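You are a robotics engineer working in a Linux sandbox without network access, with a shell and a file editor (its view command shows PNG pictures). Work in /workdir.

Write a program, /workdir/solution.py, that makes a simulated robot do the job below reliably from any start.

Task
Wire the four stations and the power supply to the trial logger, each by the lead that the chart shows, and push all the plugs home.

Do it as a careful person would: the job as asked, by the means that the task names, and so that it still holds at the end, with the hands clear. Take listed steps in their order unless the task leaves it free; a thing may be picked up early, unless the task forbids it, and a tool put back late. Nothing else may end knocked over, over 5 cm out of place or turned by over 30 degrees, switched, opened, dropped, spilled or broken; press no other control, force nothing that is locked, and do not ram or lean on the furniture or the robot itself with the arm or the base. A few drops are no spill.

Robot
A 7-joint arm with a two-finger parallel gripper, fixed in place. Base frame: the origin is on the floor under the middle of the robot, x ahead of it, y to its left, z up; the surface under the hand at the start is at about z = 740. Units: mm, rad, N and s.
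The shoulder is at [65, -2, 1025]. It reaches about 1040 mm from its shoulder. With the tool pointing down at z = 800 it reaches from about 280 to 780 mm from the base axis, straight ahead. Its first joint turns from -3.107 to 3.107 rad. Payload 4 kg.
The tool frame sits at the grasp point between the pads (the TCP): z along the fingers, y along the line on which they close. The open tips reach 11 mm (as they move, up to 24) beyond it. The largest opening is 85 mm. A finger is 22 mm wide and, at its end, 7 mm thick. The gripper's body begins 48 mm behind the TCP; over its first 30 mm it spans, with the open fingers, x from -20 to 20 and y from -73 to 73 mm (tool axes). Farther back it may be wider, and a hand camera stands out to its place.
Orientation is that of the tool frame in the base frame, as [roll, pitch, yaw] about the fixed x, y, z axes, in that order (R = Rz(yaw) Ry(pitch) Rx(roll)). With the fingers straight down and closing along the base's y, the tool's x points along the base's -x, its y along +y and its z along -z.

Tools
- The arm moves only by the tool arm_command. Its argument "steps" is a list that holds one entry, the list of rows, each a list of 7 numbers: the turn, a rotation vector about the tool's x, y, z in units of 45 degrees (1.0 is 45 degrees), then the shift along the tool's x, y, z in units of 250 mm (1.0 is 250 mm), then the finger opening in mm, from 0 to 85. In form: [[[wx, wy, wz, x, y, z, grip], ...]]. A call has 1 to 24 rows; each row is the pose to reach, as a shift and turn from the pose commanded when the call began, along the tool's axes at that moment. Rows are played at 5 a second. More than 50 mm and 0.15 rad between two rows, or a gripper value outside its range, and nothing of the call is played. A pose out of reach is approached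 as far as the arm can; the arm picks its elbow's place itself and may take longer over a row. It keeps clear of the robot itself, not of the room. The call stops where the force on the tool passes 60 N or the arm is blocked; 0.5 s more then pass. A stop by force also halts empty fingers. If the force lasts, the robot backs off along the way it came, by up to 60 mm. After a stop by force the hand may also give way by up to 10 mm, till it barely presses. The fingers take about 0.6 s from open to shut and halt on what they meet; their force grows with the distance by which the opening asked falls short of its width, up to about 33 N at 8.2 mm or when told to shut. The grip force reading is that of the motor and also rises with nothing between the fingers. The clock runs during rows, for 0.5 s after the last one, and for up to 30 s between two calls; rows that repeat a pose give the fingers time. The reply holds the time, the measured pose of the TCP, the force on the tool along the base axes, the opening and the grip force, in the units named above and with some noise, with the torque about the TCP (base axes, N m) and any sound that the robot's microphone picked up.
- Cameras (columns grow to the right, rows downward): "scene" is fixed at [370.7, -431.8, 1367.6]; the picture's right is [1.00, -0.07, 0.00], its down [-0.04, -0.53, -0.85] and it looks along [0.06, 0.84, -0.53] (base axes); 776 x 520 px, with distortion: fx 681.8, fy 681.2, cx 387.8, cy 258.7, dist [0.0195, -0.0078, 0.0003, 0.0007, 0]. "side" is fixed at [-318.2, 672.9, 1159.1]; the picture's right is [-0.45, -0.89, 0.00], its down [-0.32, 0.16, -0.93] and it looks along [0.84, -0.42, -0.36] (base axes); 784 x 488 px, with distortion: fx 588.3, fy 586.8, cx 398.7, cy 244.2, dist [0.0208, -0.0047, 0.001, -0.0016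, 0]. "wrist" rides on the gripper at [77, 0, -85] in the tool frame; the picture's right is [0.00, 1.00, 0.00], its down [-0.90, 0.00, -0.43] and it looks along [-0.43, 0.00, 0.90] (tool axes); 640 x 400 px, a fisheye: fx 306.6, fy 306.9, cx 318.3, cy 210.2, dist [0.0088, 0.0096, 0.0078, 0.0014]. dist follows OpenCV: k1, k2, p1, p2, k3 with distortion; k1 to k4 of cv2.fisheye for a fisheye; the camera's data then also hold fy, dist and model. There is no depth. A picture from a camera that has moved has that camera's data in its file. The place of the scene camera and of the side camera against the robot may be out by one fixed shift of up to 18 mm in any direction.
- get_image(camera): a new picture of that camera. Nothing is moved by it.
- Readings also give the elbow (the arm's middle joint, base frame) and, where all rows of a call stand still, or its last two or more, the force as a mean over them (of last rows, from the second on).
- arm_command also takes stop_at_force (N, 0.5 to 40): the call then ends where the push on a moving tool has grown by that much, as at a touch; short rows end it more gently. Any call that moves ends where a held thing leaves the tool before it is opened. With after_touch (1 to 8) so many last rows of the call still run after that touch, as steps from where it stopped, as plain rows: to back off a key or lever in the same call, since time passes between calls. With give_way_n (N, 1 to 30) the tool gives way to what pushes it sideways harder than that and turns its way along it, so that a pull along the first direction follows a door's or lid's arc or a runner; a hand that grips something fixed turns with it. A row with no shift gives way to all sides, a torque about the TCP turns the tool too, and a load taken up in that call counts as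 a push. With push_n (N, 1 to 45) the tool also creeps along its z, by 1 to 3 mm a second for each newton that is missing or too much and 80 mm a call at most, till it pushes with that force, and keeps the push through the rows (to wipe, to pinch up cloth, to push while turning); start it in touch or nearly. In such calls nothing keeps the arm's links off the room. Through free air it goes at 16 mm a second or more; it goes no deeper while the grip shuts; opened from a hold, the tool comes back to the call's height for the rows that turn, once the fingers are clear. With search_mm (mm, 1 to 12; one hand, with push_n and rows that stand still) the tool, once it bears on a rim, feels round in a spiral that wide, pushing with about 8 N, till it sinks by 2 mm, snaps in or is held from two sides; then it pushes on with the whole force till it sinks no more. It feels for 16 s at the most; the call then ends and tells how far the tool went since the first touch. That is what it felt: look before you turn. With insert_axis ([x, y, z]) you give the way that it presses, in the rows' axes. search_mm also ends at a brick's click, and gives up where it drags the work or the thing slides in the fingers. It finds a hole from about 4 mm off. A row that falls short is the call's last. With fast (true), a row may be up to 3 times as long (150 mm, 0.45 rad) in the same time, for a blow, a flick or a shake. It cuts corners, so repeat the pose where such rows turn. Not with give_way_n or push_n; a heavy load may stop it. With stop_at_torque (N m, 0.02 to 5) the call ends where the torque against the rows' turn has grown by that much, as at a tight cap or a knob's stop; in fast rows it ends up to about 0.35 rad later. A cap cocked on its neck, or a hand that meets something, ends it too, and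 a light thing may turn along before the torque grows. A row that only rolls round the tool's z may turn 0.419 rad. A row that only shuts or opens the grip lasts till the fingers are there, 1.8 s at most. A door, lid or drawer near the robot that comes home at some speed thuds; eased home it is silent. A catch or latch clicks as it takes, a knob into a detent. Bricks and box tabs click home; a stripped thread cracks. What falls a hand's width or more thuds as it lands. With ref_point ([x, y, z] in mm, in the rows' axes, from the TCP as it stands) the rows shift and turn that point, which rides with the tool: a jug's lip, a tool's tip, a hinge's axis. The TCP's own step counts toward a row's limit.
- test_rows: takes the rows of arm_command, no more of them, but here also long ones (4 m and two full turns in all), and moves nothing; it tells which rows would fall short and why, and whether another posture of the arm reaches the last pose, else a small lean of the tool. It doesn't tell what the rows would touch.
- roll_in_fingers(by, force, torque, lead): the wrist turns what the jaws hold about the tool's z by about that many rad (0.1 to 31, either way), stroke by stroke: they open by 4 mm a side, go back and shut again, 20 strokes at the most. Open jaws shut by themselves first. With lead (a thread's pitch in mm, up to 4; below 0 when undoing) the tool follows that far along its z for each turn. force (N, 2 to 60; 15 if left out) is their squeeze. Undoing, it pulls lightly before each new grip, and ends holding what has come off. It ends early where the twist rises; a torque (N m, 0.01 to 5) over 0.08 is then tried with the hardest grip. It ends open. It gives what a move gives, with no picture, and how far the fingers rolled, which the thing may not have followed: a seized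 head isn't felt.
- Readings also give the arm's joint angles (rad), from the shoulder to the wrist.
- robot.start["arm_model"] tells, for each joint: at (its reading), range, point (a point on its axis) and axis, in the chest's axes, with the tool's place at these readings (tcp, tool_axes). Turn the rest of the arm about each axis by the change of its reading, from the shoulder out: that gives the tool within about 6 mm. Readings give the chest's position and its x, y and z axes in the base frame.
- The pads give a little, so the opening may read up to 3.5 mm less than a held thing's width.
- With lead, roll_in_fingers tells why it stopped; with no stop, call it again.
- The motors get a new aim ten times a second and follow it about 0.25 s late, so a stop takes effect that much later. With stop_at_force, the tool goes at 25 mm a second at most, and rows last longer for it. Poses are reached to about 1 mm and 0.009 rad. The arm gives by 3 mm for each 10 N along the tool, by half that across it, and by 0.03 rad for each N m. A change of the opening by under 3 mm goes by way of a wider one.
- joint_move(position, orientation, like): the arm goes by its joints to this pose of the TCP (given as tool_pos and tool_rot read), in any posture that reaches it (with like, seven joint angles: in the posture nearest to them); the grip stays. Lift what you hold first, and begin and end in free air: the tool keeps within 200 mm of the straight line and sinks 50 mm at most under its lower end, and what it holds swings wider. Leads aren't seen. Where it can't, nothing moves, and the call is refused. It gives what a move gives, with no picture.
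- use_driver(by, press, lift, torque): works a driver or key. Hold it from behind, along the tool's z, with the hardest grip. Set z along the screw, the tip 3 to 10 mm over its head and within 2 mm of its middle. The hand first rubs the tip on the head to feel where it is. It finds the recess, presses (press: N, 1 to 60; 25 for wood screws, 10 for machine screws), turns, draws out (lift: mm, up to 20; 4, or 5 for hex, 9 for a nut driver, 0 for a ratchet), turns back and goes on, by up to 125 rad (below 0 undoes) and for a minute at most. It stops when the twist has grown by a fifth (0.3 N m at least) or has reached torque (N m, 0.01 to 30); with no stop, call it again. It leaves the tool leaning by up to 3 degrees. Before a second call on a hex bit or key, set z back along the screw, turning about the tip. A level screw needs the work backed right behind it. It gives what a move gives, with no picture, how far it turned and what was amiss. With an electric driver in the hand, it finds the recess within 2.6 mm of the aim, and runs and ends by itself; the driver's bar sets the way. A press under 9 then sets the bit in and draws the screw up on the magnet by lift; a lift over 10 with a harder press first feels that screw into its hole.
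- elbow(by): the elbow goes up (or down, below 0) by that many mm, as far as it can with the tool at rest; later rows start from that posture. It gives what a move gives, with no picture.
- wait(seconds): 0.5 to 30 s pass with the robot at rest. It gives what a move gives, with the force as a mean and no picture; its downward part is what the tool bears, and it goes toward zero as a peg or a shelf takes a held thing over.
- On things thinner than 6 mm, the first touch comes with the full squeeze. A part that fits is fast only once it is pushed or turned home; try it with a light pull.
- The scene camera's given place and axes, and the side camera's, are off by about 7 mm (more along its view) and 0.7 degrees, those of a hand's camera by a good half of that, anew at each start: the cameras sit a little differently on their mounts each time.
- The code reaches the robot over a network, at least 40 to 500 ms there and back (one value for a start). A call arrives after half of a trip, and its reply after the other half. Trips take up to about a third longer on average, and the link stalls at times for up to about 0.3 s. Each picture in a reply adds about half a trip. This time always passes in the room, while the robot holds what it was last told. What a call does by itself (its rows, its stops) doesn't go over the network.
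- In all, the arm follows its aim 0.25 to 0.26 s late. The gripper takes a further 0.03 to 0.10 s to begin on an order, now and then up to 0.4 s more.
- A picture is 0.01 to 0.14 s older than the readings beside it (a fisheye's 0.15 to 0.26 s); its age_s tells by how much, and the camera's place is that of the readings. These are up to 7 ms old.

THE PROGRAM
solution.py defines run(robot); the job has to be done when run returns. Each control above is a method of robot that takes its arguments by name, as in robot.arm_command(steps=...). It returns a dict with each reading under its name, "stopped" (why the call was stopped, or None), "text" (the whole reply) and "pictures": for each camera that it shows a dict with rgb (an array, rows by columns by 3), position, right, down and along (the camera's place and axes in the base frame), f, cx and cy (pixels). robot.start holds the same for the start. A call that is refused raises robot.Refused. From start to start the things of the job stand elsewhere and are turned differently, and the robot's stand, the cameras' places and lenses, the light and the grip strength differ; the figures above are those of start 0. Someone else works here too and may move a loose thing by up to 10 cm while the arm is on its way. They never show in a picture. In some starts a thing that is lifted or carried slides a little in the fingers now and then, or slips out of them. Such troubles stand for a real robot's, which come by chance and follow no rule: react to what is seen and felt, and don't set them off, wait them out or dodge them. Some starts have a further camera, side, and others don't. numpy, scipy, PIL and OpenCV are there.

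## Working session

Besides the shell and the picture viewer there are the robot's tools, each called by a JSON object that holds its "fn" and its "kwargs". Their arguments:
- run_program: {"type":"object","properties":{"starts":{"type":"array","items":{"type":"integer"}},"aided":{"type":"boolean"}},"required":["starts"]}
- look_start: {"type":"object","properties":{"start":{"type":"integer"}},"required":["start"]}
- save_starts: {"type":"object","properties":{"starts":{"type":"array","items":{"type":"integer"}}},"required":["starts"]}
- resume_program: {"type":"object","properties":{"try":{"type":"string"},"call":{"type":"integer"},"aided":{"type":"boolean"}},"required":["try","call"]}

Start 0 reads:
t: 0.0
tool_pos: [189.7, 325.0, 1093.7]
tool_rot: [3.141, 0.0, -3.141]
ft_force: [-0.7, 0.5, 1.0]
ft_torque: [0.04, 0.02, -0.02]
finger_gap: 85.4
gripper_force: 0.0
joint angles: [1.187, 0.091, 0.0, 1.611, 0.0, 1.44, 1.953]
elbow: [79.5, 34.8, 1443.7]
chest position: [-0.0, 0.0, 1024.9]
chest axes: [[1.0, 0.0, 0.0], [0.0, 1.0, 0.0], [0.0, 0.0, 1.0]]
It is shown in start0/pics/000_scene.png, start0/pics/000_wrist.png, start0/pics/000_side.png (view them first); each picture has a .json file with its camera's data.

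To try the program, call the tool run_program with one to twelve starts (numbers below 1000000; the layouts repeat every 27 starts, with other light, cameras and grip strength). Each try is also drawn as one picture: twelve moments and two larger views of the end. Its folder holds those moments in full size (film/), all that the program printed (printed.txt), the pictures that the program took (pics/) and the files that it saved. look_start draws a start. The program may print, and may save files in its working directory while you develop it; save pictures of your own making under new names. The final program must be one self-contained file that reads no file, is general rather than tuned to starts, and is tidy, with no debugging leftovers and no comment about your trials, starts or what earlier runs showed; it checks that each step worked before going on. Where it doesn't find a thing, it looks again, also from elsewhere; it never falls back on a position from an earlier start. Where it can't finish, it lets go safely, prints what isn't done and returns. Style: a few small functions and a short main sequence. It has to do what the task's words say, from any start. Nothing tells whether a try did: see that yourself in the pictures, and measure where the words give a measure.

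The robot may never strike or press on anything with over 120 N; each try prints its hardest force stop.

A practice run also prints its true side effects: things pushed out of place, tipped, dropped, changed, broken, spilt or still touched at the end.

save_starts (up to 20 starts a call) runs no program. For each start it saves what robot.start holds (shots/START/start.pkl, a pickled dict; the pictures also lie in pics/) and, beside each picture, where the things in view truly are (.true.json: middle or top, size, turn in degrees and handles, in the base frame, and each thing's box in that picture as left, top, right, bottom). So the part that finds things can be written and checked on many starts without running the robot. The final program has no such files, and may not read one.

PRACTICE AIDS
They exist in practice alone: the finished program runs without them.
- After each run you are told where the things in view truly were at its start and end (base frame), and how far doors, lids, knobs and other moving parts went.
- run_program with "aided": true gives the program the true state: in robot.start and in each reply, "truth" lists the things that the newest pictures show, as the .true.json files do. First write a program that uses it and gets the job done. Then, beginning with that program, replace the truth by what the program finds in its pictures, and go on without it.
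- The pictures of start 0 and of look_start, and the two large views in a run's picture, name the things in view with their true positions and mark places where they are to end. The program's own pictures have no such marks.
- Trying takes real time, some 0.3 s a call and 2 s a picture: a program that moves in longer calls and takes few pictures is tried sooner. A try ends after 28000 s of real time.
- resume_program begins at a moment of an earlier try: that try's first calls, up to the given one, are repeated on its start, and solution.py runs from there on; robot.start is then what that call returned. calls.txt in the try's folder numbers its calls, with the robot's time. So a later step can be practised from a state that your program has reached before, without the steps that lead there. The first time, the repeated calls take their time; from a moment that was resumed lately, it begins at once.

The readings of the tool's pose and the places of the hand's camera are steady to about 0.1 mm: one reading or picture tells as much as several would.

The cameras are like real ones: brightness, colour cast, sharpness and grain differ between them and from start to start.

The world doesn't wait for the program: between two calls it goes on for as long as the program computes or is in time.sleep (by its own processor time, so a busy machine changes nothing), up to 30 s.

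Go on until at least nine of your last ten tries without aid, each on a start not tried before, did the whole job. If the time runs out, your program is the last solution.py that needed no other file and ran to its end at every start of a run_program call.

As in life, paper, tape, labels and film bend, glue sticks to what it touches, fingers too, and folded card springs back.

```bash
cd /workdir; ls -laR . | head -50; cat start0/pics/*.json; nproc; free -g; python3 -V
```

```text
.:
total 16
drwxr-xr-x  4 agent agent 4096 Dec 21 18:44 .
drwxr-xr-x 22 root  root  4096 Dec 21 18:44 ..
drwxr-xr-x  2 agent agent 4096 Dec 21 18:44 pics
drwxr-xr-x  3 agent agent 4096 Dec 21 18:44 start0

./pics:
total 8
drwxr-xr-x 2 agent agent 4096 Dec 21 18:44 .
drwxr-xr-x 4 agent agent 4096 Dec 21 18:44 ..

./start0:
total 12
drwxr-xr-x 3 agent agent 4096 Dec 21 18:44 .
drwxr-xr-x 4 agent agent 4096 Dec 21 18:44 ..
drwxr-xr-x 2 agent agent 4096 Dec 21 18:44 pics

./start0/pics:
total 1412
drwxr-xr-x 2 agent agent   4096 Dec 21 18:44 .
drwxr-xr-x 3 agent agent   4096 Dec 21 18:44 ..
-rw-r--r-- 1 agent agent    274 Jan  1  1970 000_scene.json
-rw-r--r-- 1 agent agent 566872 Jan  1  1970 000_scene.png
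-rw-r--r-- 1 agent agent    276 Jan  1  1970 000_side.json
-rw-r--r-- 1 agent agent 499927 Jan  1  1970 000_side.png
-rw-r--r-- 1 agent agent    269 Jan  1  1970 000_wrist.json
-rw-r--r-- 1 agent agent 349840 Jan  1  1970 000_wrist.png
{"position": [370.7, -431.8, 1367.6], "right": [0.9974, -0.0715, 0.0], "down": [-0.0381, -0.531, -0.8465], "along": [0.0606, 0.8443, -0.5324], "f": 681.8, "cx": 387.8, "cy": 258.7, "fy": 681.2, "dist": [0.0195, -0.0078, 0.0003, 0.0007, 0], "model": "radial", "age_s": 0.048}{"position": [-318.2, 672.9, 1159.1], "right": [-0.4479, -0.8941, 0.0], "down": [-0.3175, 0.1591, -0.9348], "along": [0.8358, -0.4187, -0.3551], "f": 588.3, "cx": 398.7, "cy": 244.2, "fy": 586.8, "dist": [0.0208, -0.0047, 0.001, -0.0016, 0], "model": "radial", "age_s": 0.044}{"position": [112.4, 326.0, 1177.7], "right": [0.0016, 1.0, 0.0002], "down": [0.9026, -0.0016, 0.4304], "along": [0.4304, -0.0005, -0.9026], "f": 306.6, "cx": 318.3, "cy": 210.2, "fy": 306.9, "dist": [0.0088, 0.0096, 0.0078, 0.0014], "model": "fisheye", "age_s": 0.219}2
               total        used        free      shared  buff/cache   available
Mem:               3           0           3           0           0           3
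Swap:              0           0           0
Python 3.13.15
```

View /workdir/start0/pics/000_scene.png

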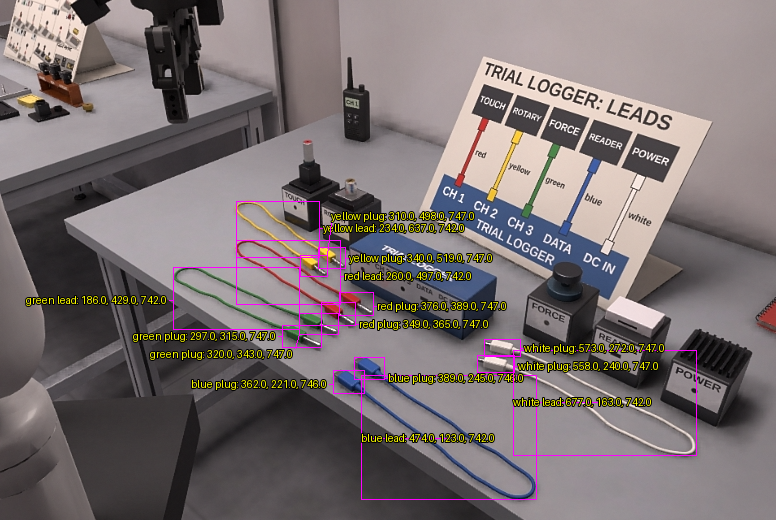

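View /workdir/start0/pics/000_wrist.png

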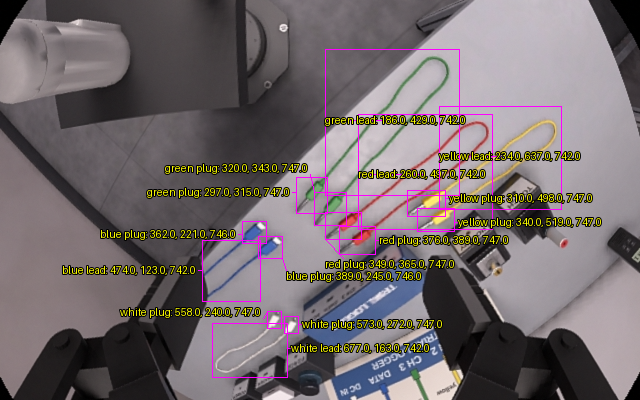

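View /workdir/start0/pics/000_side.png

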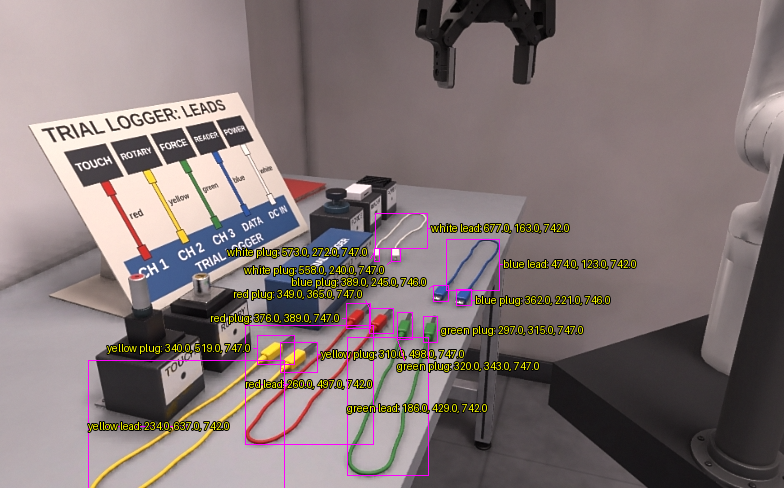

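{"fn": "save_starts", "kwargs": {"starts": [0,1,2,3,4,5,6,7,8,9,10,11,12,13,14,15,16,17,18,19]}}

```text
shots/0: start.pkl, pics/000_scene.true.json, pics/000_wrist.true.json, pics/000_side.true.json
shots/1: start.pkl, pics/000_scene.true.json, pics/000_wrist.true.json, pics/000_side.true.json
shots/2: start.pkl, pics/000_scene.true.json, pics/000_wrist.true.json, pics/000_side.true.json
shots/3: start.pkl, pics/000_scene.true.json, pics/000_wrist.true.json, pics/000_side.true.json
shots/4: start.pkl, pics/000_scene.true.json, pics/000_wrist.true.json, pics/000_side.true.json
shots/5: start.pkl, pics/000_scene.true.json, pics/000_wrist.true.json, pics/000_side.true.json
shots/6: start.pkl, pics/000_scene.true.json, pics/000_wrist.true.json, pics/000_side.true.json
shots/7: start.pkl, pics/000_scene.true.json, pics/000_wrist.true.json, pics/000_side.true.json
shots/8: start.pkl, pics/000_scene.true.json, pics/000_wrist.true.json, pics/000_side.true.json
shots/9: start.pkl, pics/000_scene.true.json, pics/000_wrist.true.json, pics/000_side.true.json
shots/10: start.pkl, pics/000_scene.true.json, pics/000_wrist.true.json, pics/000_side.true.json
shots/11: start.pkl, pics/000_scene.true.json, pics/000_wrist.true.json, pics/000_side.true.json
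shots/12: start.pkl, pics/000_scene.true.json, pics/000_wrist.true.json, pics/000_side.true.json
shots/13: start.pkl, pics/000_scene.true.json, pics/000_wrist.true.json, pics/000_side.true.json
shots/14: start.pkl, pics/000_scene.true.json, pics/000_wrist.true.json, pics/000_side.true.json
shots/15: start.pkl, pics/000_scene.true.json, pics/000_wrist.true.json, pics/000_side.true.json
shots/16: start.pkl, pics/000_scene.true.json, pics/000_wrist.true.json, pics/000_side.true.json
shots/17: start.pkl, pics/000_scene.true.json, pics/000_wrist.true.json, pics/000_side.true.json
shots/18: start.pkl, pics/000_scene.true.json, pics/000_wrist.true.json, pics/000_side.true.json
shots/19: start.pkl, pics/000_scene.true.json, pics/000_wrist.true.json, pics/000_side.true.json
```

{"fn": "save_starts", "kwargs": {"starts": [20,21,22,23,24,25,26]}}

```text
shots/20: start.pkl, pics/000_scene.true.json, pics/000_wrist.true.json, pics/000_side.true.json
shots/21: start.pkl, pics/000_scene.true.json, pics/000_wrist.true.json, pics/000_side.true.json
shots/22: start.pkl, pics/000_scene.true.json, pics/000_wrist.true.json, pics/000_side.true.json
shots/23: start.pkl, pics/000_scene.true.json, pics/000_wrist.true.json, pics/000_side.true.json
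shots/24: start.pkl, pics/000_scene.true.json, pics/000_wrist.true.json, pics/000_side.true.json
shots/25: start.pkl, pics/000_scene.true.json, pics/000_wrist.true.json, pics/000_side.true.json
shots/26: start.pkl, pics/000_scene.true.json, pics/000_wrist.true.json, pics/000_side.true.json
```

```bash
cd /workdir; ls shots/0 shots/0/pics; cat shots/0/pics/000_scene.true.json; echo; python3 -c "
import pickle
s=pickle.load(open('shots/0/start.pkl','rb'))
for k,v in s.items():
    if k=='pictures':
        for c,p in v.items(): print(c,{a:(b.shape if a=='rgb' else b) for a,b in p.items()})
    else: print(k,':',v)
"; pip list 2>/dev/null
```

```text
shots/0:
pics
start.pkl

shots/0/pics:
000_scene.json
000_scene.png
000_scene.true.json
000_side.json
000_side.png
000_side.true.json
000_wrist.json
000_wrist.png
000_wrist.true.json
{"time_s": 0.0, "things": [{"name": "red lead", "centre": [260.0, 497.0, 742.0], "corners": [[328.0, 391.0, 747.0], [355.0, 414.0, 747.0], [197.0, 591.0, 742.0], [178.0, 574.0, 742.0]], "top_z": 747.0, "box": [236, 240, 340, 304]}, {"name": "red plug", "centre": [349.0, 365.0, 747.0], "size": [14.0, 14.0, 70.0], "yaw": -139.0, "tilt": 90, "foot_top_z": [740.0, 754.0], "box": [321, 302, 355, 325]}, {"name": "red plug", "centre": [376.0, 389.0, 747.0], "size": [14.0, 14.0, 70.0], "yaw": -139.0, "tilt": 90, "foot_top_z": [740.0, 754.0], "box": [339, 292, 373, 315]}, {"name": "yellow lead", "centre": [234.0, 637.0, 742.0], "corners": [[291.0, 525.0, 747.0], [320.0, 546.0, 747.0], [183.0, 735.0, 742.0], [161.0, 720.0, 742.0]], "top_z": 747.0, "box": [236, 201, 319, 257]}, {"name": "yellow plug", "centre": [310.0, 498.0, 747.0], "size": [14.0, 14.0, 70.0], "yaw": -145.0, "tilt": 90, "foot_top_z": [740.0, 754.0], "box": [300, 255, 327, 276]}, {"name": "yellow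 plug", "centre": [340.0, 519.0, 747.0], "size": [14.0, 14.0, 70.0], "yaw": -145.0, "tilt": 90, "foot_top_z": [740.0, 754.0], "box": [318, 247, 345, 268]}, {"name": "green lead", "centre": [186.0, 429.0, 742.0], "corners": [[88.0, 490.0, 742.0], [272.0, 336.0, 747.0], [295.0, 364.0, 747.0], [107.0, 513.0, 742.0]], "top_z": 747.0, "box": [173, 267, 299, 329]}, {"name": "green plug", "centre": [297.0, 315.0, 747.0], "size": [14.0, 14.0, 70.0], "yaw": -129.0, "tilt": 90, "foot_top_z": [740.0, 754.0], "box": [282, 325, 321, 347]}, {"name": "green plug", "centre": [320.0, 343.0, 747.0], "size": [14.0, 14.0, 70.0], "yaw": -129.0, "tilt": 90, "foot_top_z": [740.0, 754.0], "box": [299, 313, 338, 334]}, {"name": "blue lead", "centre": [474.0, 123.0, 742.0], "corners": [[542.0, 31.0, 742.0], [561.0, 47.0, 742.0], [404.0, 228.0, 746.0], [377.0, 204.0, 746.0]], "top_z": 746.0, "box": [361, 375, 536, 499]}, {"name": "blue plug", "centre": [362.0, 221.0, 746.0], "size": [17.0, 12.0, 49.0], "yaw": 42.0, "tilt": 90, "foot_top_z": [740.0, 752.0], "box": [333, 370, 364, 393]}, {"name": "blue plug", "centre": [389.0, 245.0, 746.0], "size": [17.0, 12.0, 49.0], "yaw": 41.0, "tilt": 90, "foot_top_z": [740.0, 752.0], "box": [354, 357, 384, 379]}, {"name": "white lead", "centre": [677.0, 163.0, 742.0], "corners": [[578.0, 230.0, 747.0], [747.0, 78.0, 742.0], [763.0, 98.0, 742.0], [594.0, 262.0, 747.0]], "top_z": 747.0, "box": [513, 350, 696, 455]}, {"name": "white plug", "centre": [558.0, 240.0, 747.0], "size": [14.0, 14.0, 50.0], "yaw": 64.0, "tilt": 90, "foot_top_z": [740.0, 754.0], "box": [477, 355, 514, 372]}, {"name": "white plug", "centre": [573.0, 272.0, 747.0], "size": [14.0, 14.0, 50.0], "yaw": 64.0, "tilt": 90, "foot_top_z": [740.0, 754.0], "box": [484, 339, 520, 356]}]}
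stopped : None
text : t: 0.0
tool_pos: [189.7, 325.0, 1093.7]
tool_rot: [3.141, 0.0, -3.141]
ft_force: [-0.7, 0.5, 1.0]
ft_torque: [0.04, 0.02, -0.02]
finger_gap: 85.4
gripper_force: 0.0
joint angles: [1.187, 0.091, 0.0, 1.611, 0.0, 1.44, 1.953]
elbow: [79.5, 34.8, 1443.7]
chest position: [-0.0, 0.0, 1024.9]
chest axes: [[1.0, 0.0, 0.0], [0.0, 1.0, 0.0], [0.0, 0.0, 1.0]]
t : 0.0
tool_pos : [189.7, 325.0, 1093.7]
tool_rot : [3.141, 0.0, -3.141]
ft_force : [-0.7, 0.5, 1.0]
ft_torque : [0.04, 0.02, -0.02]
finger_gap : 85.4
gripper_force : 0.0
joint angles : [1.187, 0.091, 0.0, 1.611, 0.0, 1.44, 1.953]
elbow : [79.5, 34.8, 1443.7]
chest position : [-0.0, 0.0, 1024.9]
chest axes : [[1.0, 0.0, 0.0], [0.0, 1.0, 0.0], [0.0, 0.0, 1.0]]
scene {'position': array([ 370.7, -431.8, 1367.6]), 'right': array([ 0.9974, -0.0715,  0.    ]), 'down': array([-0.0381, -0.531 , -0.8465]), 'along': array([ 0.0606,  0.8443, -0.5324]), 'f': 681.8, 'cx': 387.8, 'cy': 258.7, 'fy': 681.2, 'dist': array([ 0.0195, -0.0078,  0.0003,  0.0007,  0.    ]), 'model': 'radial', 'age_s': 0.048, 'rgb': (520, 776, 3)}
wrist {'position': array([ 112.4,  326. , 1177.7]), 'right': array([1.6e-03, 1.0e+00, 2.0e-04]), 'down': array([ 0.9026, -0.0016,  0.4304]), 'along': array([ 4.304e-01, -5.000e-04, -9.026e-01]), 'f': 306.6, 'cx': 318.3, 'cy': 210.2, 'fy': 306.9, 'dist': array([0.0088, 0.0096, 0.0078, 0.0014]), 'model': 'fisheye', 'age_s': 0.219, 'rgb': (400, 640, 3)}
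side {'position': array([-318.2,  672.9, 1159.1]), 'right': array([-0.4479, -0.8941,  0.    ]), 'down': array([-0.3175,  0.1591, -0.9348]), 'along': array([ 0.8358, -0.4187, -0.3551]), 'f': 588.3, 'cx': 398.7, 'cy': 244.2, 'fy': 586.8, 'dist': array([ 0.0208, -0.0047,  0.001 , -0.0016,  0.    ]), 'model': 'radial', 'age_s': 0.044, 'rgb': (488, 784, 3)}
arm_model : {'at': [1.18752, 0.09093, -0.00035, 1.61007, 0.0, 1.44059, 1.95372], 'range': [[-3.05433, 3.05433], [-2.19911, 2.19911], [-3.05433, 3.05433], [0.03491, 2.53073], [-3.05433, 3.05433], [-2.04204, 2.04204], [-3.05433, 3.05433]], 'point': [[60.0, 0.0, -128.4], [65.0, -2.0, 0.0], [78.0, 13.3, 209.5], [79.3, 33.4, 419.0], [150.6, 227.5, 392.0], [189.7, 325.0, 378.2], [189.5, 325.0, 210.8]], 'axis': [[0.0, 0.0, 1.0], [-0.9274, 0.374, 0.0], [-0.0339, -0.0842, -0.9959], [-0.9276, 0.3737, 0.0], [-0.3705, -0.9197, 0.1298], [-0.9276, 0.3737, 0.0001], [0.0001, 0.0, 1.0]], 'slides': [False, False, False, False, False, False, False], 'tcp': [189.5, 325.0, 68.7], 'tool_axes': [[-1.0, 0.0, 0.0001], [0.0, 1.0, 0.0], [-0.0001, 0.0, -1.0]]}
```

View /workdir/shots/0/pics/000_scene.png

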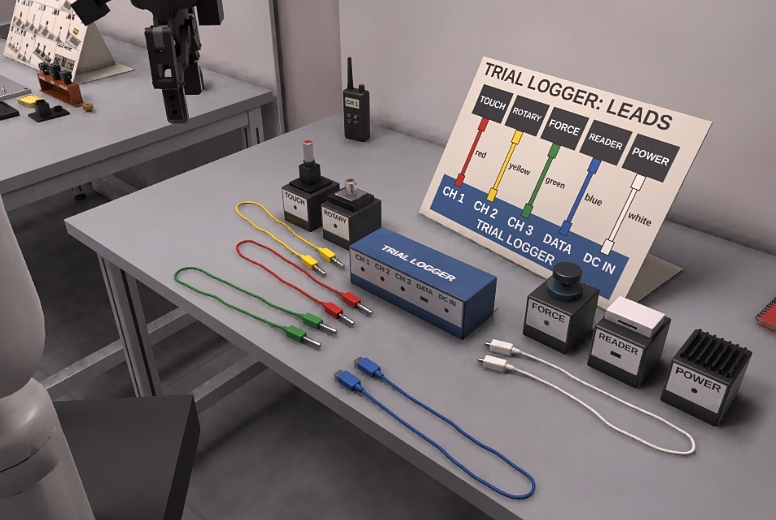

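```bash
cd /workdir; mkdir -p view; cat > mont.py <<'E'
import sys,cv2,numpy as np
def mont(files,out,cols=2,w=776,h=520):
    ims=[]
    for f in files:
        im=cv2.imread(f)
        if im is None: im=np.zeros((h,w,3),np.uint8)
        s=min(w/im.shape[1],h/im.shape[0]); im=cv2.resize(im,None,fx=s,fy=s,interpolation=cv2.INTER_CUBIC if s>1 else cv2.INTER_AREA)
        c=np.zeros((h,w,3),np.uint8); c[:im.shape[0],:im.shape[1]]=im[:h,:w]
        cv2.putText(c,f[-32:],(3,14),0,0.45,(0,255,255),1)
        ims.append(c)
    while len(ims)%cols: ims.append(np.zeros_like(ims[0]))
    cv2.imwrite(out,np.vstack([np.hstack(ims[i:i+cols]) for i in range(0,len(ims),cols)]))
if __name__=='__main__':
    mont(sys.argv[5:],sys.argv[1],int(sys.argv[2]),int(sys.argv[3]),int(sys.argv[4]))
E
python3 mont.py view/a.png 2 776 520 shots/{1,2,3,4,5,6}/pics/000_scene.png
python3 mont.py view/b.png 2 776 520 shots/{7,8,9,10,11,12}/pics/000_scene.png
python3 -c "
import pickle,numpy as np
for i in range(27):
    s=pickle.load(open(f'shots/{i}/start.pkl','rb'))
    print(i,s['tool_pos'],s['tool_rot'],s['joint angles'],s['chest position'],list(s['pictures']),s['pictures']['scene']['position'],s['pictures']['scene']['rgb'].shape,s['pictures']['wrist']['rgb'].shape,s['pictures']['wrist']['f'])
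"
```

```text
0 [189.7, 325.0, 1093.7] [3.141, 0.0, -3.141] [1.187, 0.091, 0.0, 1.611, 0.0, 1.44, 1.953] [-0.0, 0.0, 1024.9] ['scene', 'wrist', 'side'] [ 370.7 -431.8 1367.6] (520, 776, 3) (400, 640, 3) 306.6
1 [376.3, 264.3, 1100.4] [-3.141, 0.0, -3.141] [0.496, 0.251, -0.264, 1.403, 0.065, 1.497, 2.384] [-0.1, 0.0, 1024.7] ['scene', 'wrist', 'side'] [ 417.4 -509.7 1258.8] (520, 776, 3) (400, 640, 3) 306.6
2 [458.9, 38.2, 1114.3] [3.142, 0.002, -3.142] [-0.717, 0.475, -1.323, 1.379, 0.461, 1.63, 2.594] [0.0, 0.0, 1024.6] ['scene', 'wrist', 'side'] [ 631.5 -626.4 1145.6] (520, 776, 3) (400, 640, 3) 306.6
3 [146.3, 346.5, 1099.6] [3.141, 0.0, 3.141] [1.323, 0.106, 0.0, 1.573, 0.0, 1.463, 1.819] [0.1, -0.0, 1024.9] ['scene', 'wrist', 'side'] [ 596.8 -503.6 1400.7] (520, 776, 3) (400, 640, 3) 306.6
4 [351.7, 281.4, 1042.5] [3.141, 0.0, -3.142] [0.661, 0.25, -0.133, 1.585, 0.033, 1.311, 2.344] [0.0, 0.0, 1024.7] ['scene', 'wrist', 'side'] [ 450.  -407.7 1495.7] (520, 776, 3) (400, 640, 3) 306.6
5 [465.5, 24.1, 1050.9] [-3.142, 0.002, 3.14] [2.272, -0.696, 1.52, 1.593, 0.696, 1.585, 2.386] [-0.1, -0.0, 1024.7] ['scene', 'wrist', 'side'] [ 602.1 -567.4 1093.2] (520, 776, 3) (400, 640, 3) 306.6
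6 [450.6, 90.9, 1086.2] [-3.141, 0.0, -3.141] [-0.553, 0.426, -1.185, 1.461, 0.394, 1.517, 2.522] [0.0, -0.0, 1024.8] ['scene', 'wrist', 'side'] [ 402.9 -894.7 1416. ] (520, 776, 3) (400, 640, 3) 306.6
7 [150.2, 345.1, 1106.7] [-3.142, 0.0, -3.141] [1.302, 0.103, -0.01, 1.553, 0.002, 1.485, 1.829] [-0.1, -0.2, 1024.9] ['scene', 'wrist', 'side'] [ 593.  -861.8 1596.4] (520, 776, 3) (400, 640, 3) 306.6
8 [460.1, -7.4, 1066.7] [3.141, 0.002, 3.14] [2.194, -0.742, 1.417, 1.571, 0.737, 1.674, 2.403] [0.1, -0.1, 1024.9] ['scene', 'wrist', 'side'] [ 521.3 -488.  1468.6] (520, 776, 3) (400, 640, 3) 306.6
9 [380.3, 209.4, 1076.6] [-3.141, 0.0, -3.142] [0.119, 0.216, -0.574, 1.552, 0.119, 1.407, 2.44] [-0.0, 0.1, 1024.8] ['scene', 'wrist', 'side'] [ 784.5 -579.  1187. ] (520, 776, 3) (400, 640, 3) 306.6
10 [452.8, -79.2, 1113.9] [-3.141, 0.0, 3.142] [0.061, 0.208, 0.34, 1.415, -0.07, 1.531, -2.866] [0.0, 0.2, 1024.7] ['scene', 'wrist', 'side'] [ 429.2 -510.7 1260. ] (520, 776, 3) (400, 640, 3) 306.6
11 [327.1, 323.6, 1029.5] [-3.141, 0.0, -3.142] [0.846, 0.286, -0.044, 1.574, 0.012, 1.281, 2.251] [-0.1, 0.1, 1024.6] ['scene', 'wrist', 'side'] [ 415.3 -618.  1189.3] (520, 776, 3) (400, 640, 3) 306.6
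12 [408.9, 113.3, 1071.0] [-3.141, 0.0, -3.141] [-0.649, 0.447, -1.417, 1.6, 0.443, 1.478, 2.346] [-0.2, 0.0, 1024.8] ['scene', 'wrist', 'side'] [ 449.2 -549.6 1264.2] (520, 776, 3) (400, 640, 3) 306.6
13 [180.3, 397.3, 1007.6] [-3.141, 0.0, -3.142] [1.271, 0.291, -0.003, 1.641, 0.002, 1.211, 1.866] [0.1, -0.0, 1024.8] ['scene', 'wrist', 'side'] [ 305.9 -644.8 1650.1] (520, 776, 3) (400, 640, 3) 306.6
14 [457.5, 46.8, 1086.2] [-3.142, 0.0, -3.141] [-0.733, 0.658, -1.587, 1.461, 0.661, 1.667, 2.358] [-0.1, 0.0, 1024.9] ['scene', 'wrist', 'side'] [-300.8  372.3 1224.9] (520, 776, 3) (400, 640, 3) 306.6
15 [509.4, -23.0, 1018.1] [-3.142, 0.002, 3.141] [-0.707, 0.59, -1.108, 1.478, 0.529, 1.4, 2.719] [-0.1, 0.1, 1024.8] ['scene', 'wrist', 'side'] [ 394.    17.1 1751.5] (520, 776, 3) (400, 640, 3) 306.6
16 [433.7, 152.9, 1053.3] [3.142, 0.0, -3.141] [-0.34, 0.41, -1.063, 1.541, 0.361, 1.403, 2.395] [-0.0, -0.0, 1024.8] ['scene', 'wrist', 'side'] [ 402.3 -631.1 1149.3] (520, 776, 3) (400, 640, 3) 306.6
17 [429.1, 165.4, 1079.7] [-3.141, 0.0, 3.142] [0.014, 0.267, -0.541, 1.478, 0.138, 1.433, 2.585] [0.2, 0.0, 1024.7] ['scene', 'wrist', 'side'] [ 620.8 -611.7 1171.8] (520, 776, 3) (400, 640, 3) 306.6
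18 [471.4, -44.0, 1065.0] [-3.141, 0.002, 3.142] [2.147, -0.777, 1.424, 1.534, 0.775, 1.7, 2.485] [0.2, 0.1, 1024.7] ['scene', 'wrist', 'side'] [ 595.8 -597.6 1065.5] (520, 776, 3) (400, 640, 3) 306.6
19 [453.2, 300.2, 1046.3] [3.14, 0.0, -3.141] [0.55, 0.459, -0.164, 1.267, 0.073, 1.419, 2.433] [0.1, 0.1, 1024.7] ['scene', 'wrist', 'side'] [-281.1  456.9 1150.1] (520, 776, 3) (400, 640, 3) 306.6
20 [367.5, 269.8, 1023.2] [3.141, 0.0, -3.142] [0.56, 0.276, -0.204, 1.616, 0.058, 1.255, 2.365] [0.2, -0.1, 1024.8] ['scene', 'wrist', 'side'] [-271.9  401.2 1342.4] (520, 776, 3) (400, 640, 3) 306.6
21 [264.9, 375.9, 1034.6] [-3.141, 0.0, 3.141] [1.068, 0.3, 0.0, 1.536, 0.0, 1.304, 2.073] [0.2, -0.1, 1024.8] ['scene', 'wrist', 'side'] [ 409.3 -393.8 1509.3] (520, 776, 3) (400, 640, 3) 306.6
22 [371.0, 271.3, 1111.7] [3.14, 0.0, 3.142] [0.723, 0.236, 0.012, 1.375, -0.003, 1.529, 2.431] [0.0, -0.1, 1024.8] ['scene', 'wrist', 'side'] [ 672.9 -413.7 1327.7] (520, 776, 3) (400, 640, 3) 306.6
23 [400.7, 219.9, 1089.4] [3.14, 0.0, 3.141] [0.15, 0.269, -0.565, 1.45, 0.143, 1.463, 2.428] [-0.1, -0.0, 1024.8] ['scene', 'wrist', 'side'] [-270.3  265.8 1396.2] (520, 776, 3) (400, 640, 3) 306.6
24 [425.6, 177.2, 1039.6] [3.141, 0.0, 3.141] [-0.044, 0.316, -0.667, 1.574, 0.201, 1.319, 2.492] [-0.0, 0.0, 1024.9] ['scene', 'wrist', 'side'] [ 634.  -476.5 1402.3] (520, 776, 3) (400, 640, 3) 306.6
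25 [238.2, 395.6, 1012.7] [3.141, 0.0, 3.141] [1.101, 0.332, -0.058, 1.566, 0.021, 1.244, 1.977] [0.1, 0.0, 1024.9] ['scene', 'wrist', 'side'] [-366.9  300.8 1056.4] (520, 776, 3) (400, 640, 3) 306.6
26 [305.7, 343.2, 1100.3] [3.14, 0.0, -3.141] [1.019, 0.258, 0.099, 1.382, -0.026, 1.503, 2.222] [-0.0, 0.1, 1024.9] ['scene', 'wrist', 'side'] [ 566.9 -413.5 1443.5] (520, 776, 3) (400, 640, 3) 306.6
```

View /workdir/view/a.png

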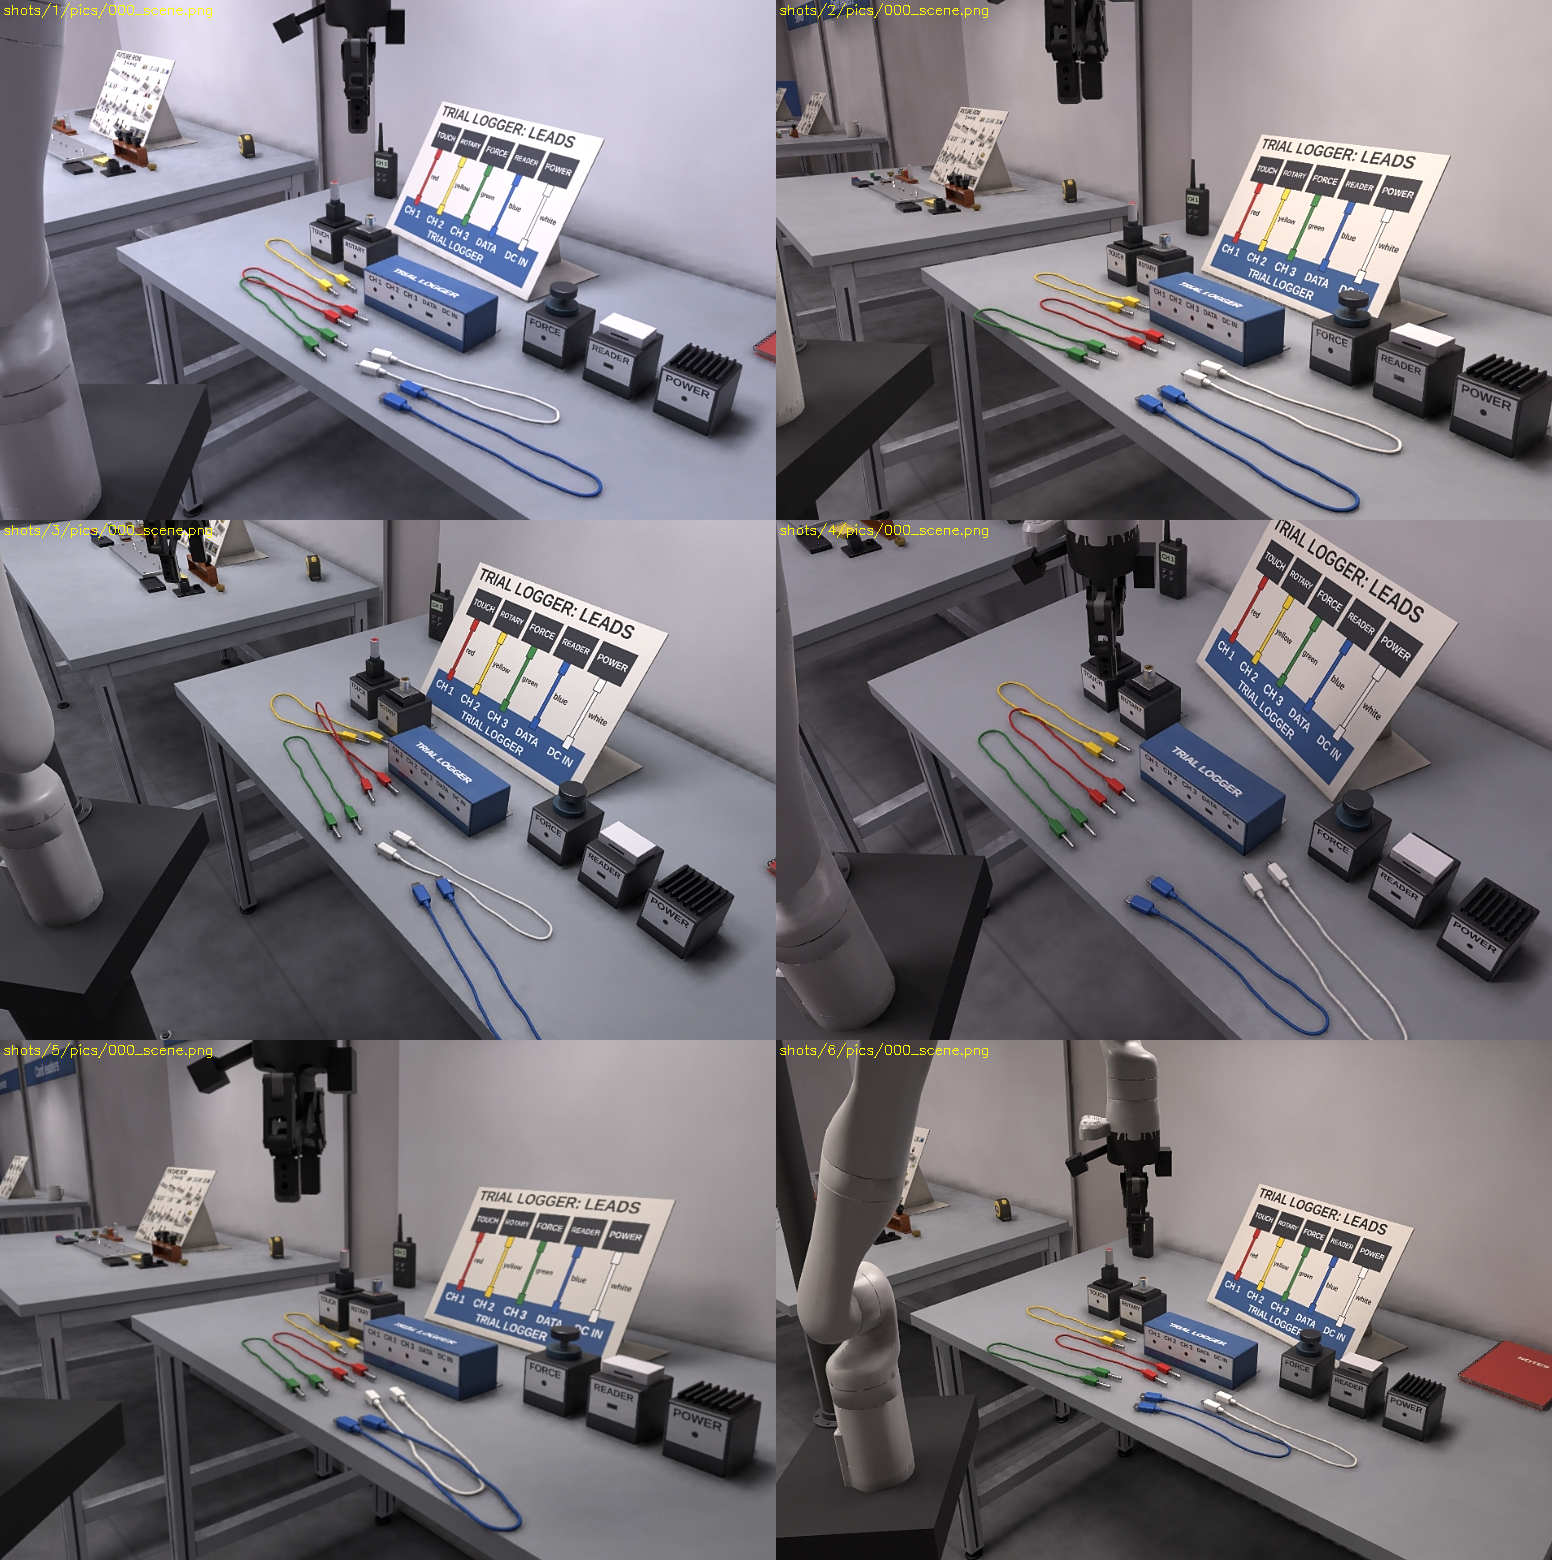

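View /workdir/view/b.png

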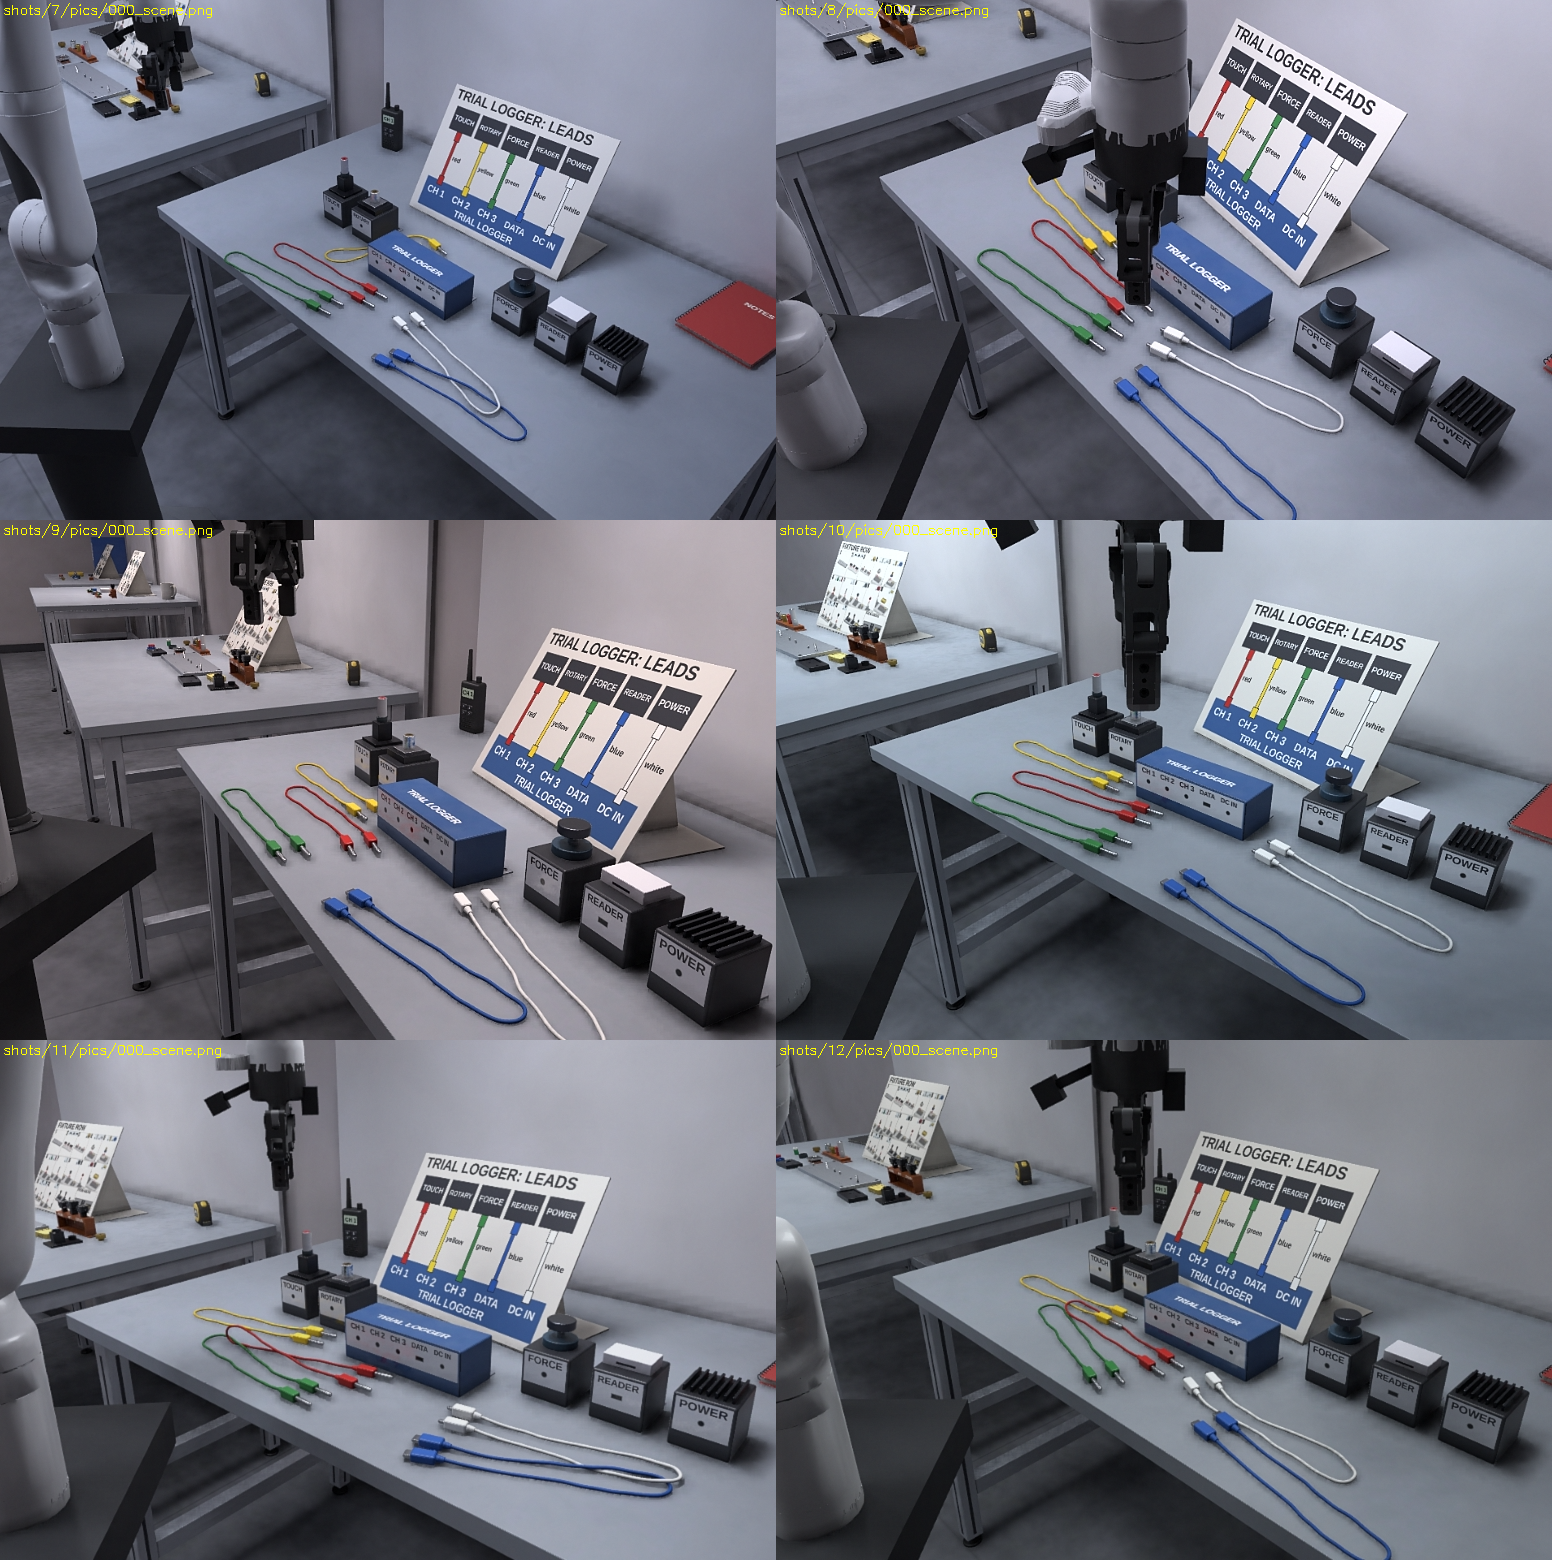

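```bash
cd /workdir; python3 mont.py view/a.png 3 620 415 shots/{13,14,15,16,17,18,19,20,21,22,23,24,25,26}/pics/000_scene.png
python3 -c "
import json
for i in range(27):
    th={}
    for c in ('scene','wrist','side'):
        for t in json.load(open(f'shots/{i}/pics/000_{c}.true.json'))['things']:
            th[(t['name'],tuple(t['centre']))]=t
    print(i,' '.join(f\"{t['name'][0]}{[int(x) for x in t['centre']]}{int(t['yaw'])}/{t['tilt']}\" for k,t in sorted(th.items()) if 'plug' in t['name']), set(t['name'] for t in th.values() if 'plug' not in t['name'] and 'lead' not in t['name']))
"
```

```text
0 b[362, 221, 746]42/90 b[389, 245, 746]41/90 g[297, 315, 747]-129/90 g[320, 343, 747]-129/90 r[349, 365, 747]-139/90 r[376, 389, 747]-139/90 w[558, 240, 747]64/90 w[573, 272, 747]64/90 y[310, 498, 747]-145/90 y[340, 519, 747]-145/90 set()
1 b[421, 173, 746]51/90 b[444, 201, 746]51/90 g[301, 306, 747]-145/90 g[327, 331, 747]-136/90 r[327, 390, 747]-136/90 r[354, 408, 747]-134/90 w[387, 250, 747]63/90 w[403, 282, 747]63/90 y[304, 503, 747]-145/90 y[333, 523, 747]-145/90 set()
2 b[519, 69, 746]49/90 b[543, 96, 746]49/90 g[404, 189, 747]-124/90 g[424, 219, 747]-124/90 r[480, 236, 747]-129/90 r[502, 264, 747]-129/90 w[567, 141, 747]57/90 w[587, 171, 747]57/90 y[419, 380, 747]-129/90 y[442, 408, 747]-129/90 set()
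3 b[537, 91, 746]31/90 b[568, 109, 746]31/90 g[381, 214, 747]-147/90 g[409, 236, 747]-147/90 r[418, 313, 747]145/90 r[446, 338, 747]157/90 w[476, 170, 747]60/90 w[494, 201, 747]60/90 y[359, 466, 747]-106/88 y[408, 472, 747]-119/90 set()
4 b[388, 136, 746]61/90 b[413, 166, 746]50/90 g[265, 257, 747]-141/90 g[293, 280, 747]-141/90 r[316, 322, 747]-137/90 r[341, 348, 747]-136/90 w[533, 174, 747]29/90 w[566, 194, 747]31/90 y[298, 434, 747]-129/90 y[322, 461, 747]-128/90 set()
5 b[487, 163, 746]48/90 b[519, 171, 746]52/88 g[394, 276, 747]-146/90 g[424, 296, 747]-146/90 r[455, 331, 747]-141/90 r[483, 353, 747]-141/90 w[509, 249, 747]26/90 w[543, 264, 747]29/90 y[424, 465, 747]-145/90 y[453, 486, 747]-145/90 set()
6 b[469, 139, 746]69/90 b[482, 173, 746]69/90 g[378, 233, 747]-125/90 g[399, 262, 747]-125/90 r[488, 242, 747]-140/90 r[516, 265, 747]-140/90 w[583, 134, 747]44/90 w[608, 159, 747]44/90 y[411, 392, 747]-133/90 y[436, 418, 747]-133/90 set()
7 b[555, 37, 746]56/90 b[586, 51, 746]57/90 g[421, 180, 747]-126/90 g[442, 209, 747]-126/90 r[504, 207, 747]-130/90 r[528, 235, 747]-130/90 w[581, 139, 747]37/90 w[613, 152, 747]36/90 y[626, 379, 747]-147/90 y[656, 399, 747]-147/90 set()
8 b[423, 105, 746]46/90 b[448, 131, 746]46/90 g[355, 193, 747]-128/90 g[377, 222, 747]-128/90 r[392, 257, 747]-137/90 r[419, 281, 747]-137/90 w[461, 179, 747]62/90 w[478, 211, 747]62/90 y[330, 397, 747]-142/90 y[358, 419, 747]-142/90 set()
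9 b[509, 92, 746]57/90 b[528, 122, 746]57/90 g[373, 206, 747]-134/90 g[398, 232, 747]-134/90 r[462, 255, 747]-144/90 r[491, 277, 747]-144/90 w[650, 150, 747]34/90 w[680, 170, 747]34/90 y[429, 378, 747]-133/90 y[454, 405, 747]-133/90 set()
10 b[513, 147, 746]37/90 b[541, 168, 746]37/90 g[411, 250, 747]-128/90 g[433, 279, 747]-128/90 r[466, 332, 747]-128/90 r[488, 361, 747]-128/90 w[651, 210, 747]38/90 w[679, 232, 747]38/90 y[422, 450, 747]-136/90 y[448, 475, 747]-136/90 set()
11 b[492, 45, 746]68/90 b[505, 74, 746]62/90 g[333, 205, 747]-138/90 g[358, 229, 747]-135/90 r[414, 238, 747]-153/90 r[443, 270, 747]-145/90 w[540, 110, 747]58/90 w[556, 142, 747]54/90 y[340, 404, 747]-125/90 y[361, 433, 747]-125/90 {'wiring chart'}
12 b[493, 138, 746]35/90 b[522, 158, 746]35/90 g[333, 264, 747]-153/90 g[365, 280, 747]-153/90 r[418, 299, 747]-143/90 r[447, 320, 747]-143/90 w[478, 242, 747]24/90 w[511, 257, 747]24/90 y[340, 451, 747]-133/90 y[365, 478, 747]-133/90 set()
13 b[468, 201, 746]41/90 b[497, 222, 746]41/90 g[383, 296, 747]-124/90 g[403, 326, 747]-124/90 r[426, 371, 747]-141/90 r[454, 393, 747]-141/90 w[548, 239, 747]35/90 w[578, 258, 747]29/90 y[372, 508, 747]-161/90 y[406, 520, 747]-161/90 set()
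14 b[415, 171, 746]49/90 b[448, 191, 746]45/90 g[364, 237, 747]-141/90 g[392, 260, 747]-141/90 r[413, 348, 747]-138/90 r[418, 301, 747]-134/90 w[545, 167, 747]28/90 w[564, 198, 747]33/90 y[369, 431, 747]-121/90 y[391, 458, 747]-121/90 set()
15 b[423, 99, 746]29/90 b[455, 117, 746]29/90 g[350, 184, 747]-149/90 g[381, 205, 747]-146/90 r[389, 252, 747]-137/90 r[412, 279, 747]-135/90 w[482, 167, 747]50/90 w[506, 195, 747]50/90 y[352, 384, 747]-157/90 y[385, 398, 747]-157/90 set()
16 b[345, 184, 746]32/90 b[376, 203, 746]32/90 g[289, 244, 747]-138/90 g[316, 268, 747]-138/90 r[334, 310, 747]-138/90 r[360, 334, 747]-138/90 w[476, 171, 747]79/90 w[483, 206, 747]79/90 y[310, 427, 747]-145/90 y[340, 448, 747]-145/90 set()
17 b[468, 122, 746]40/90 b[490, 150, 746]36/90 g[354, 243, 747]-150/90 g[380, 270, 747]-156/90 r[427, 281, 747]-144/90 r[458, 300, 747]-137/90 w[539, 161, 747]33/90 w[571, 175, 747]26/90 y[419, 409, 747]-135/90 y[444, 435, 747]-135/90 set()
18 b[426, 174, 746]46/90 b[451, 200, 746]46/90 g[294, 304, 747]-133/90 g[319, 330, 747]-133/90 r[330, 381, 747]-133/90 r[355, 408, 747]-133/90 w[443, 290, 747]43/90 w[470, 315, 747]43/90 y[352, 477, 747]-129/90 y[375, 505, 747]-129/90 set()
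19 b[489, 179, 746]57/90 b[519, 197, 747]61/87 g[310, 363, 747]-128/90 g[332, 391, 747]-128/90 r[370, 415, 747]-138/90 r[396, 440, 747]-138/90 w[554, 240, 747]13/90 w[591, 246, 747]13/90 y[462, 342, 747]-115/90 y[477, 375, 747]-115/90 set()
20 b[540, 155, 746]54/90 b[561, 184, 746]54/90 g[357, 311, 747]-154/90 g[404, 317, 747]-145/90 r[419, 365, 747]-118/88 r[444, 391, 747]-119/90 w[617, 253, 747]35/90 w[647, 273, 747]35/90 y[409, 476, 747]-136/90 y[435, 501, 747]-136/90 set()
21 b[518, 79, 746]67/90 b[532, 113, 746]67/90 g[305, 311, 747]-146/90 g[317, 328, 747]-154/89 r[421, 287, 747]-134/90 r[449, 310, 747]-131/90 w[609, 163, 747]50/90 w[632, 190, 747]50/90 y[577, 426, 747]-131/90 y[600, 454, 747]-131/90 set()
22 b[483, 194, 746]15/90 b[518, 203, 746]15/90 g[321, 341, 747]-124/90 g[341, 371, 747]-124/90 r[398, 381, 747]-136/90 r[423, 406, 747]-136/90 w[525, 269, 747]49/90 w[549, 296, 747]49/90 y[403, 474, 747]-139/90 y[430, 498, 747]-139/90 set()
23 b[378, 138, 746]45/90 b[404, 163, 746]45/90 g[282, 244, 747]-139/90 g[309, 268, 747]-139/90 r[363, 284, 747]-146/90 r[393, 304, 747]-146/90 w[414, 218, 747]44/90 w[439, 243, 747]44/90 y[331, 418, 747]-139/90 y[358, 441, 747]-139/90 set()
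24 b[514, 85, 746]68/90 b[527, 118, 746]68/90 g[362, 242, 747]-124/90 g[382, 272, 747]-124/90 r[408, 305, 747]-131/90 r[432, 333, 747]-131/90 w[449, 228, 747]11/90 w[485, 235, 747]11/90 y[388, 441, 747]-130/90 y[411, 469, 747]-130/90 set()
25 b[413, 193, 746]42/90 b[440, 217, 746]42/90 g[330, 275, 747]-133/90 g[354, 301, 747]-133/90 r[362, 349, 747]-131/90 r[385, 376, 747]-131/90 w[537, 180, 747]69/90 w[550, 213, 747]69/90 y[366, 456, 747]-140/90 y[394, 479, 747]-140/90 set()
26 b[527, 134, 746]38/90 b[555, 157, 746]38/90 g[480, 273, 747]-143/90 g[508, 295, 747]-143/90 r[422, 361, 747]-135/90 r[447, 387, 747]-135/90 w[581, 214, 747]41/90 w[608, 238, 747]41/90 y[431, 454, 747]-144/90 y[461, 475, 747]-144/90 set()
```

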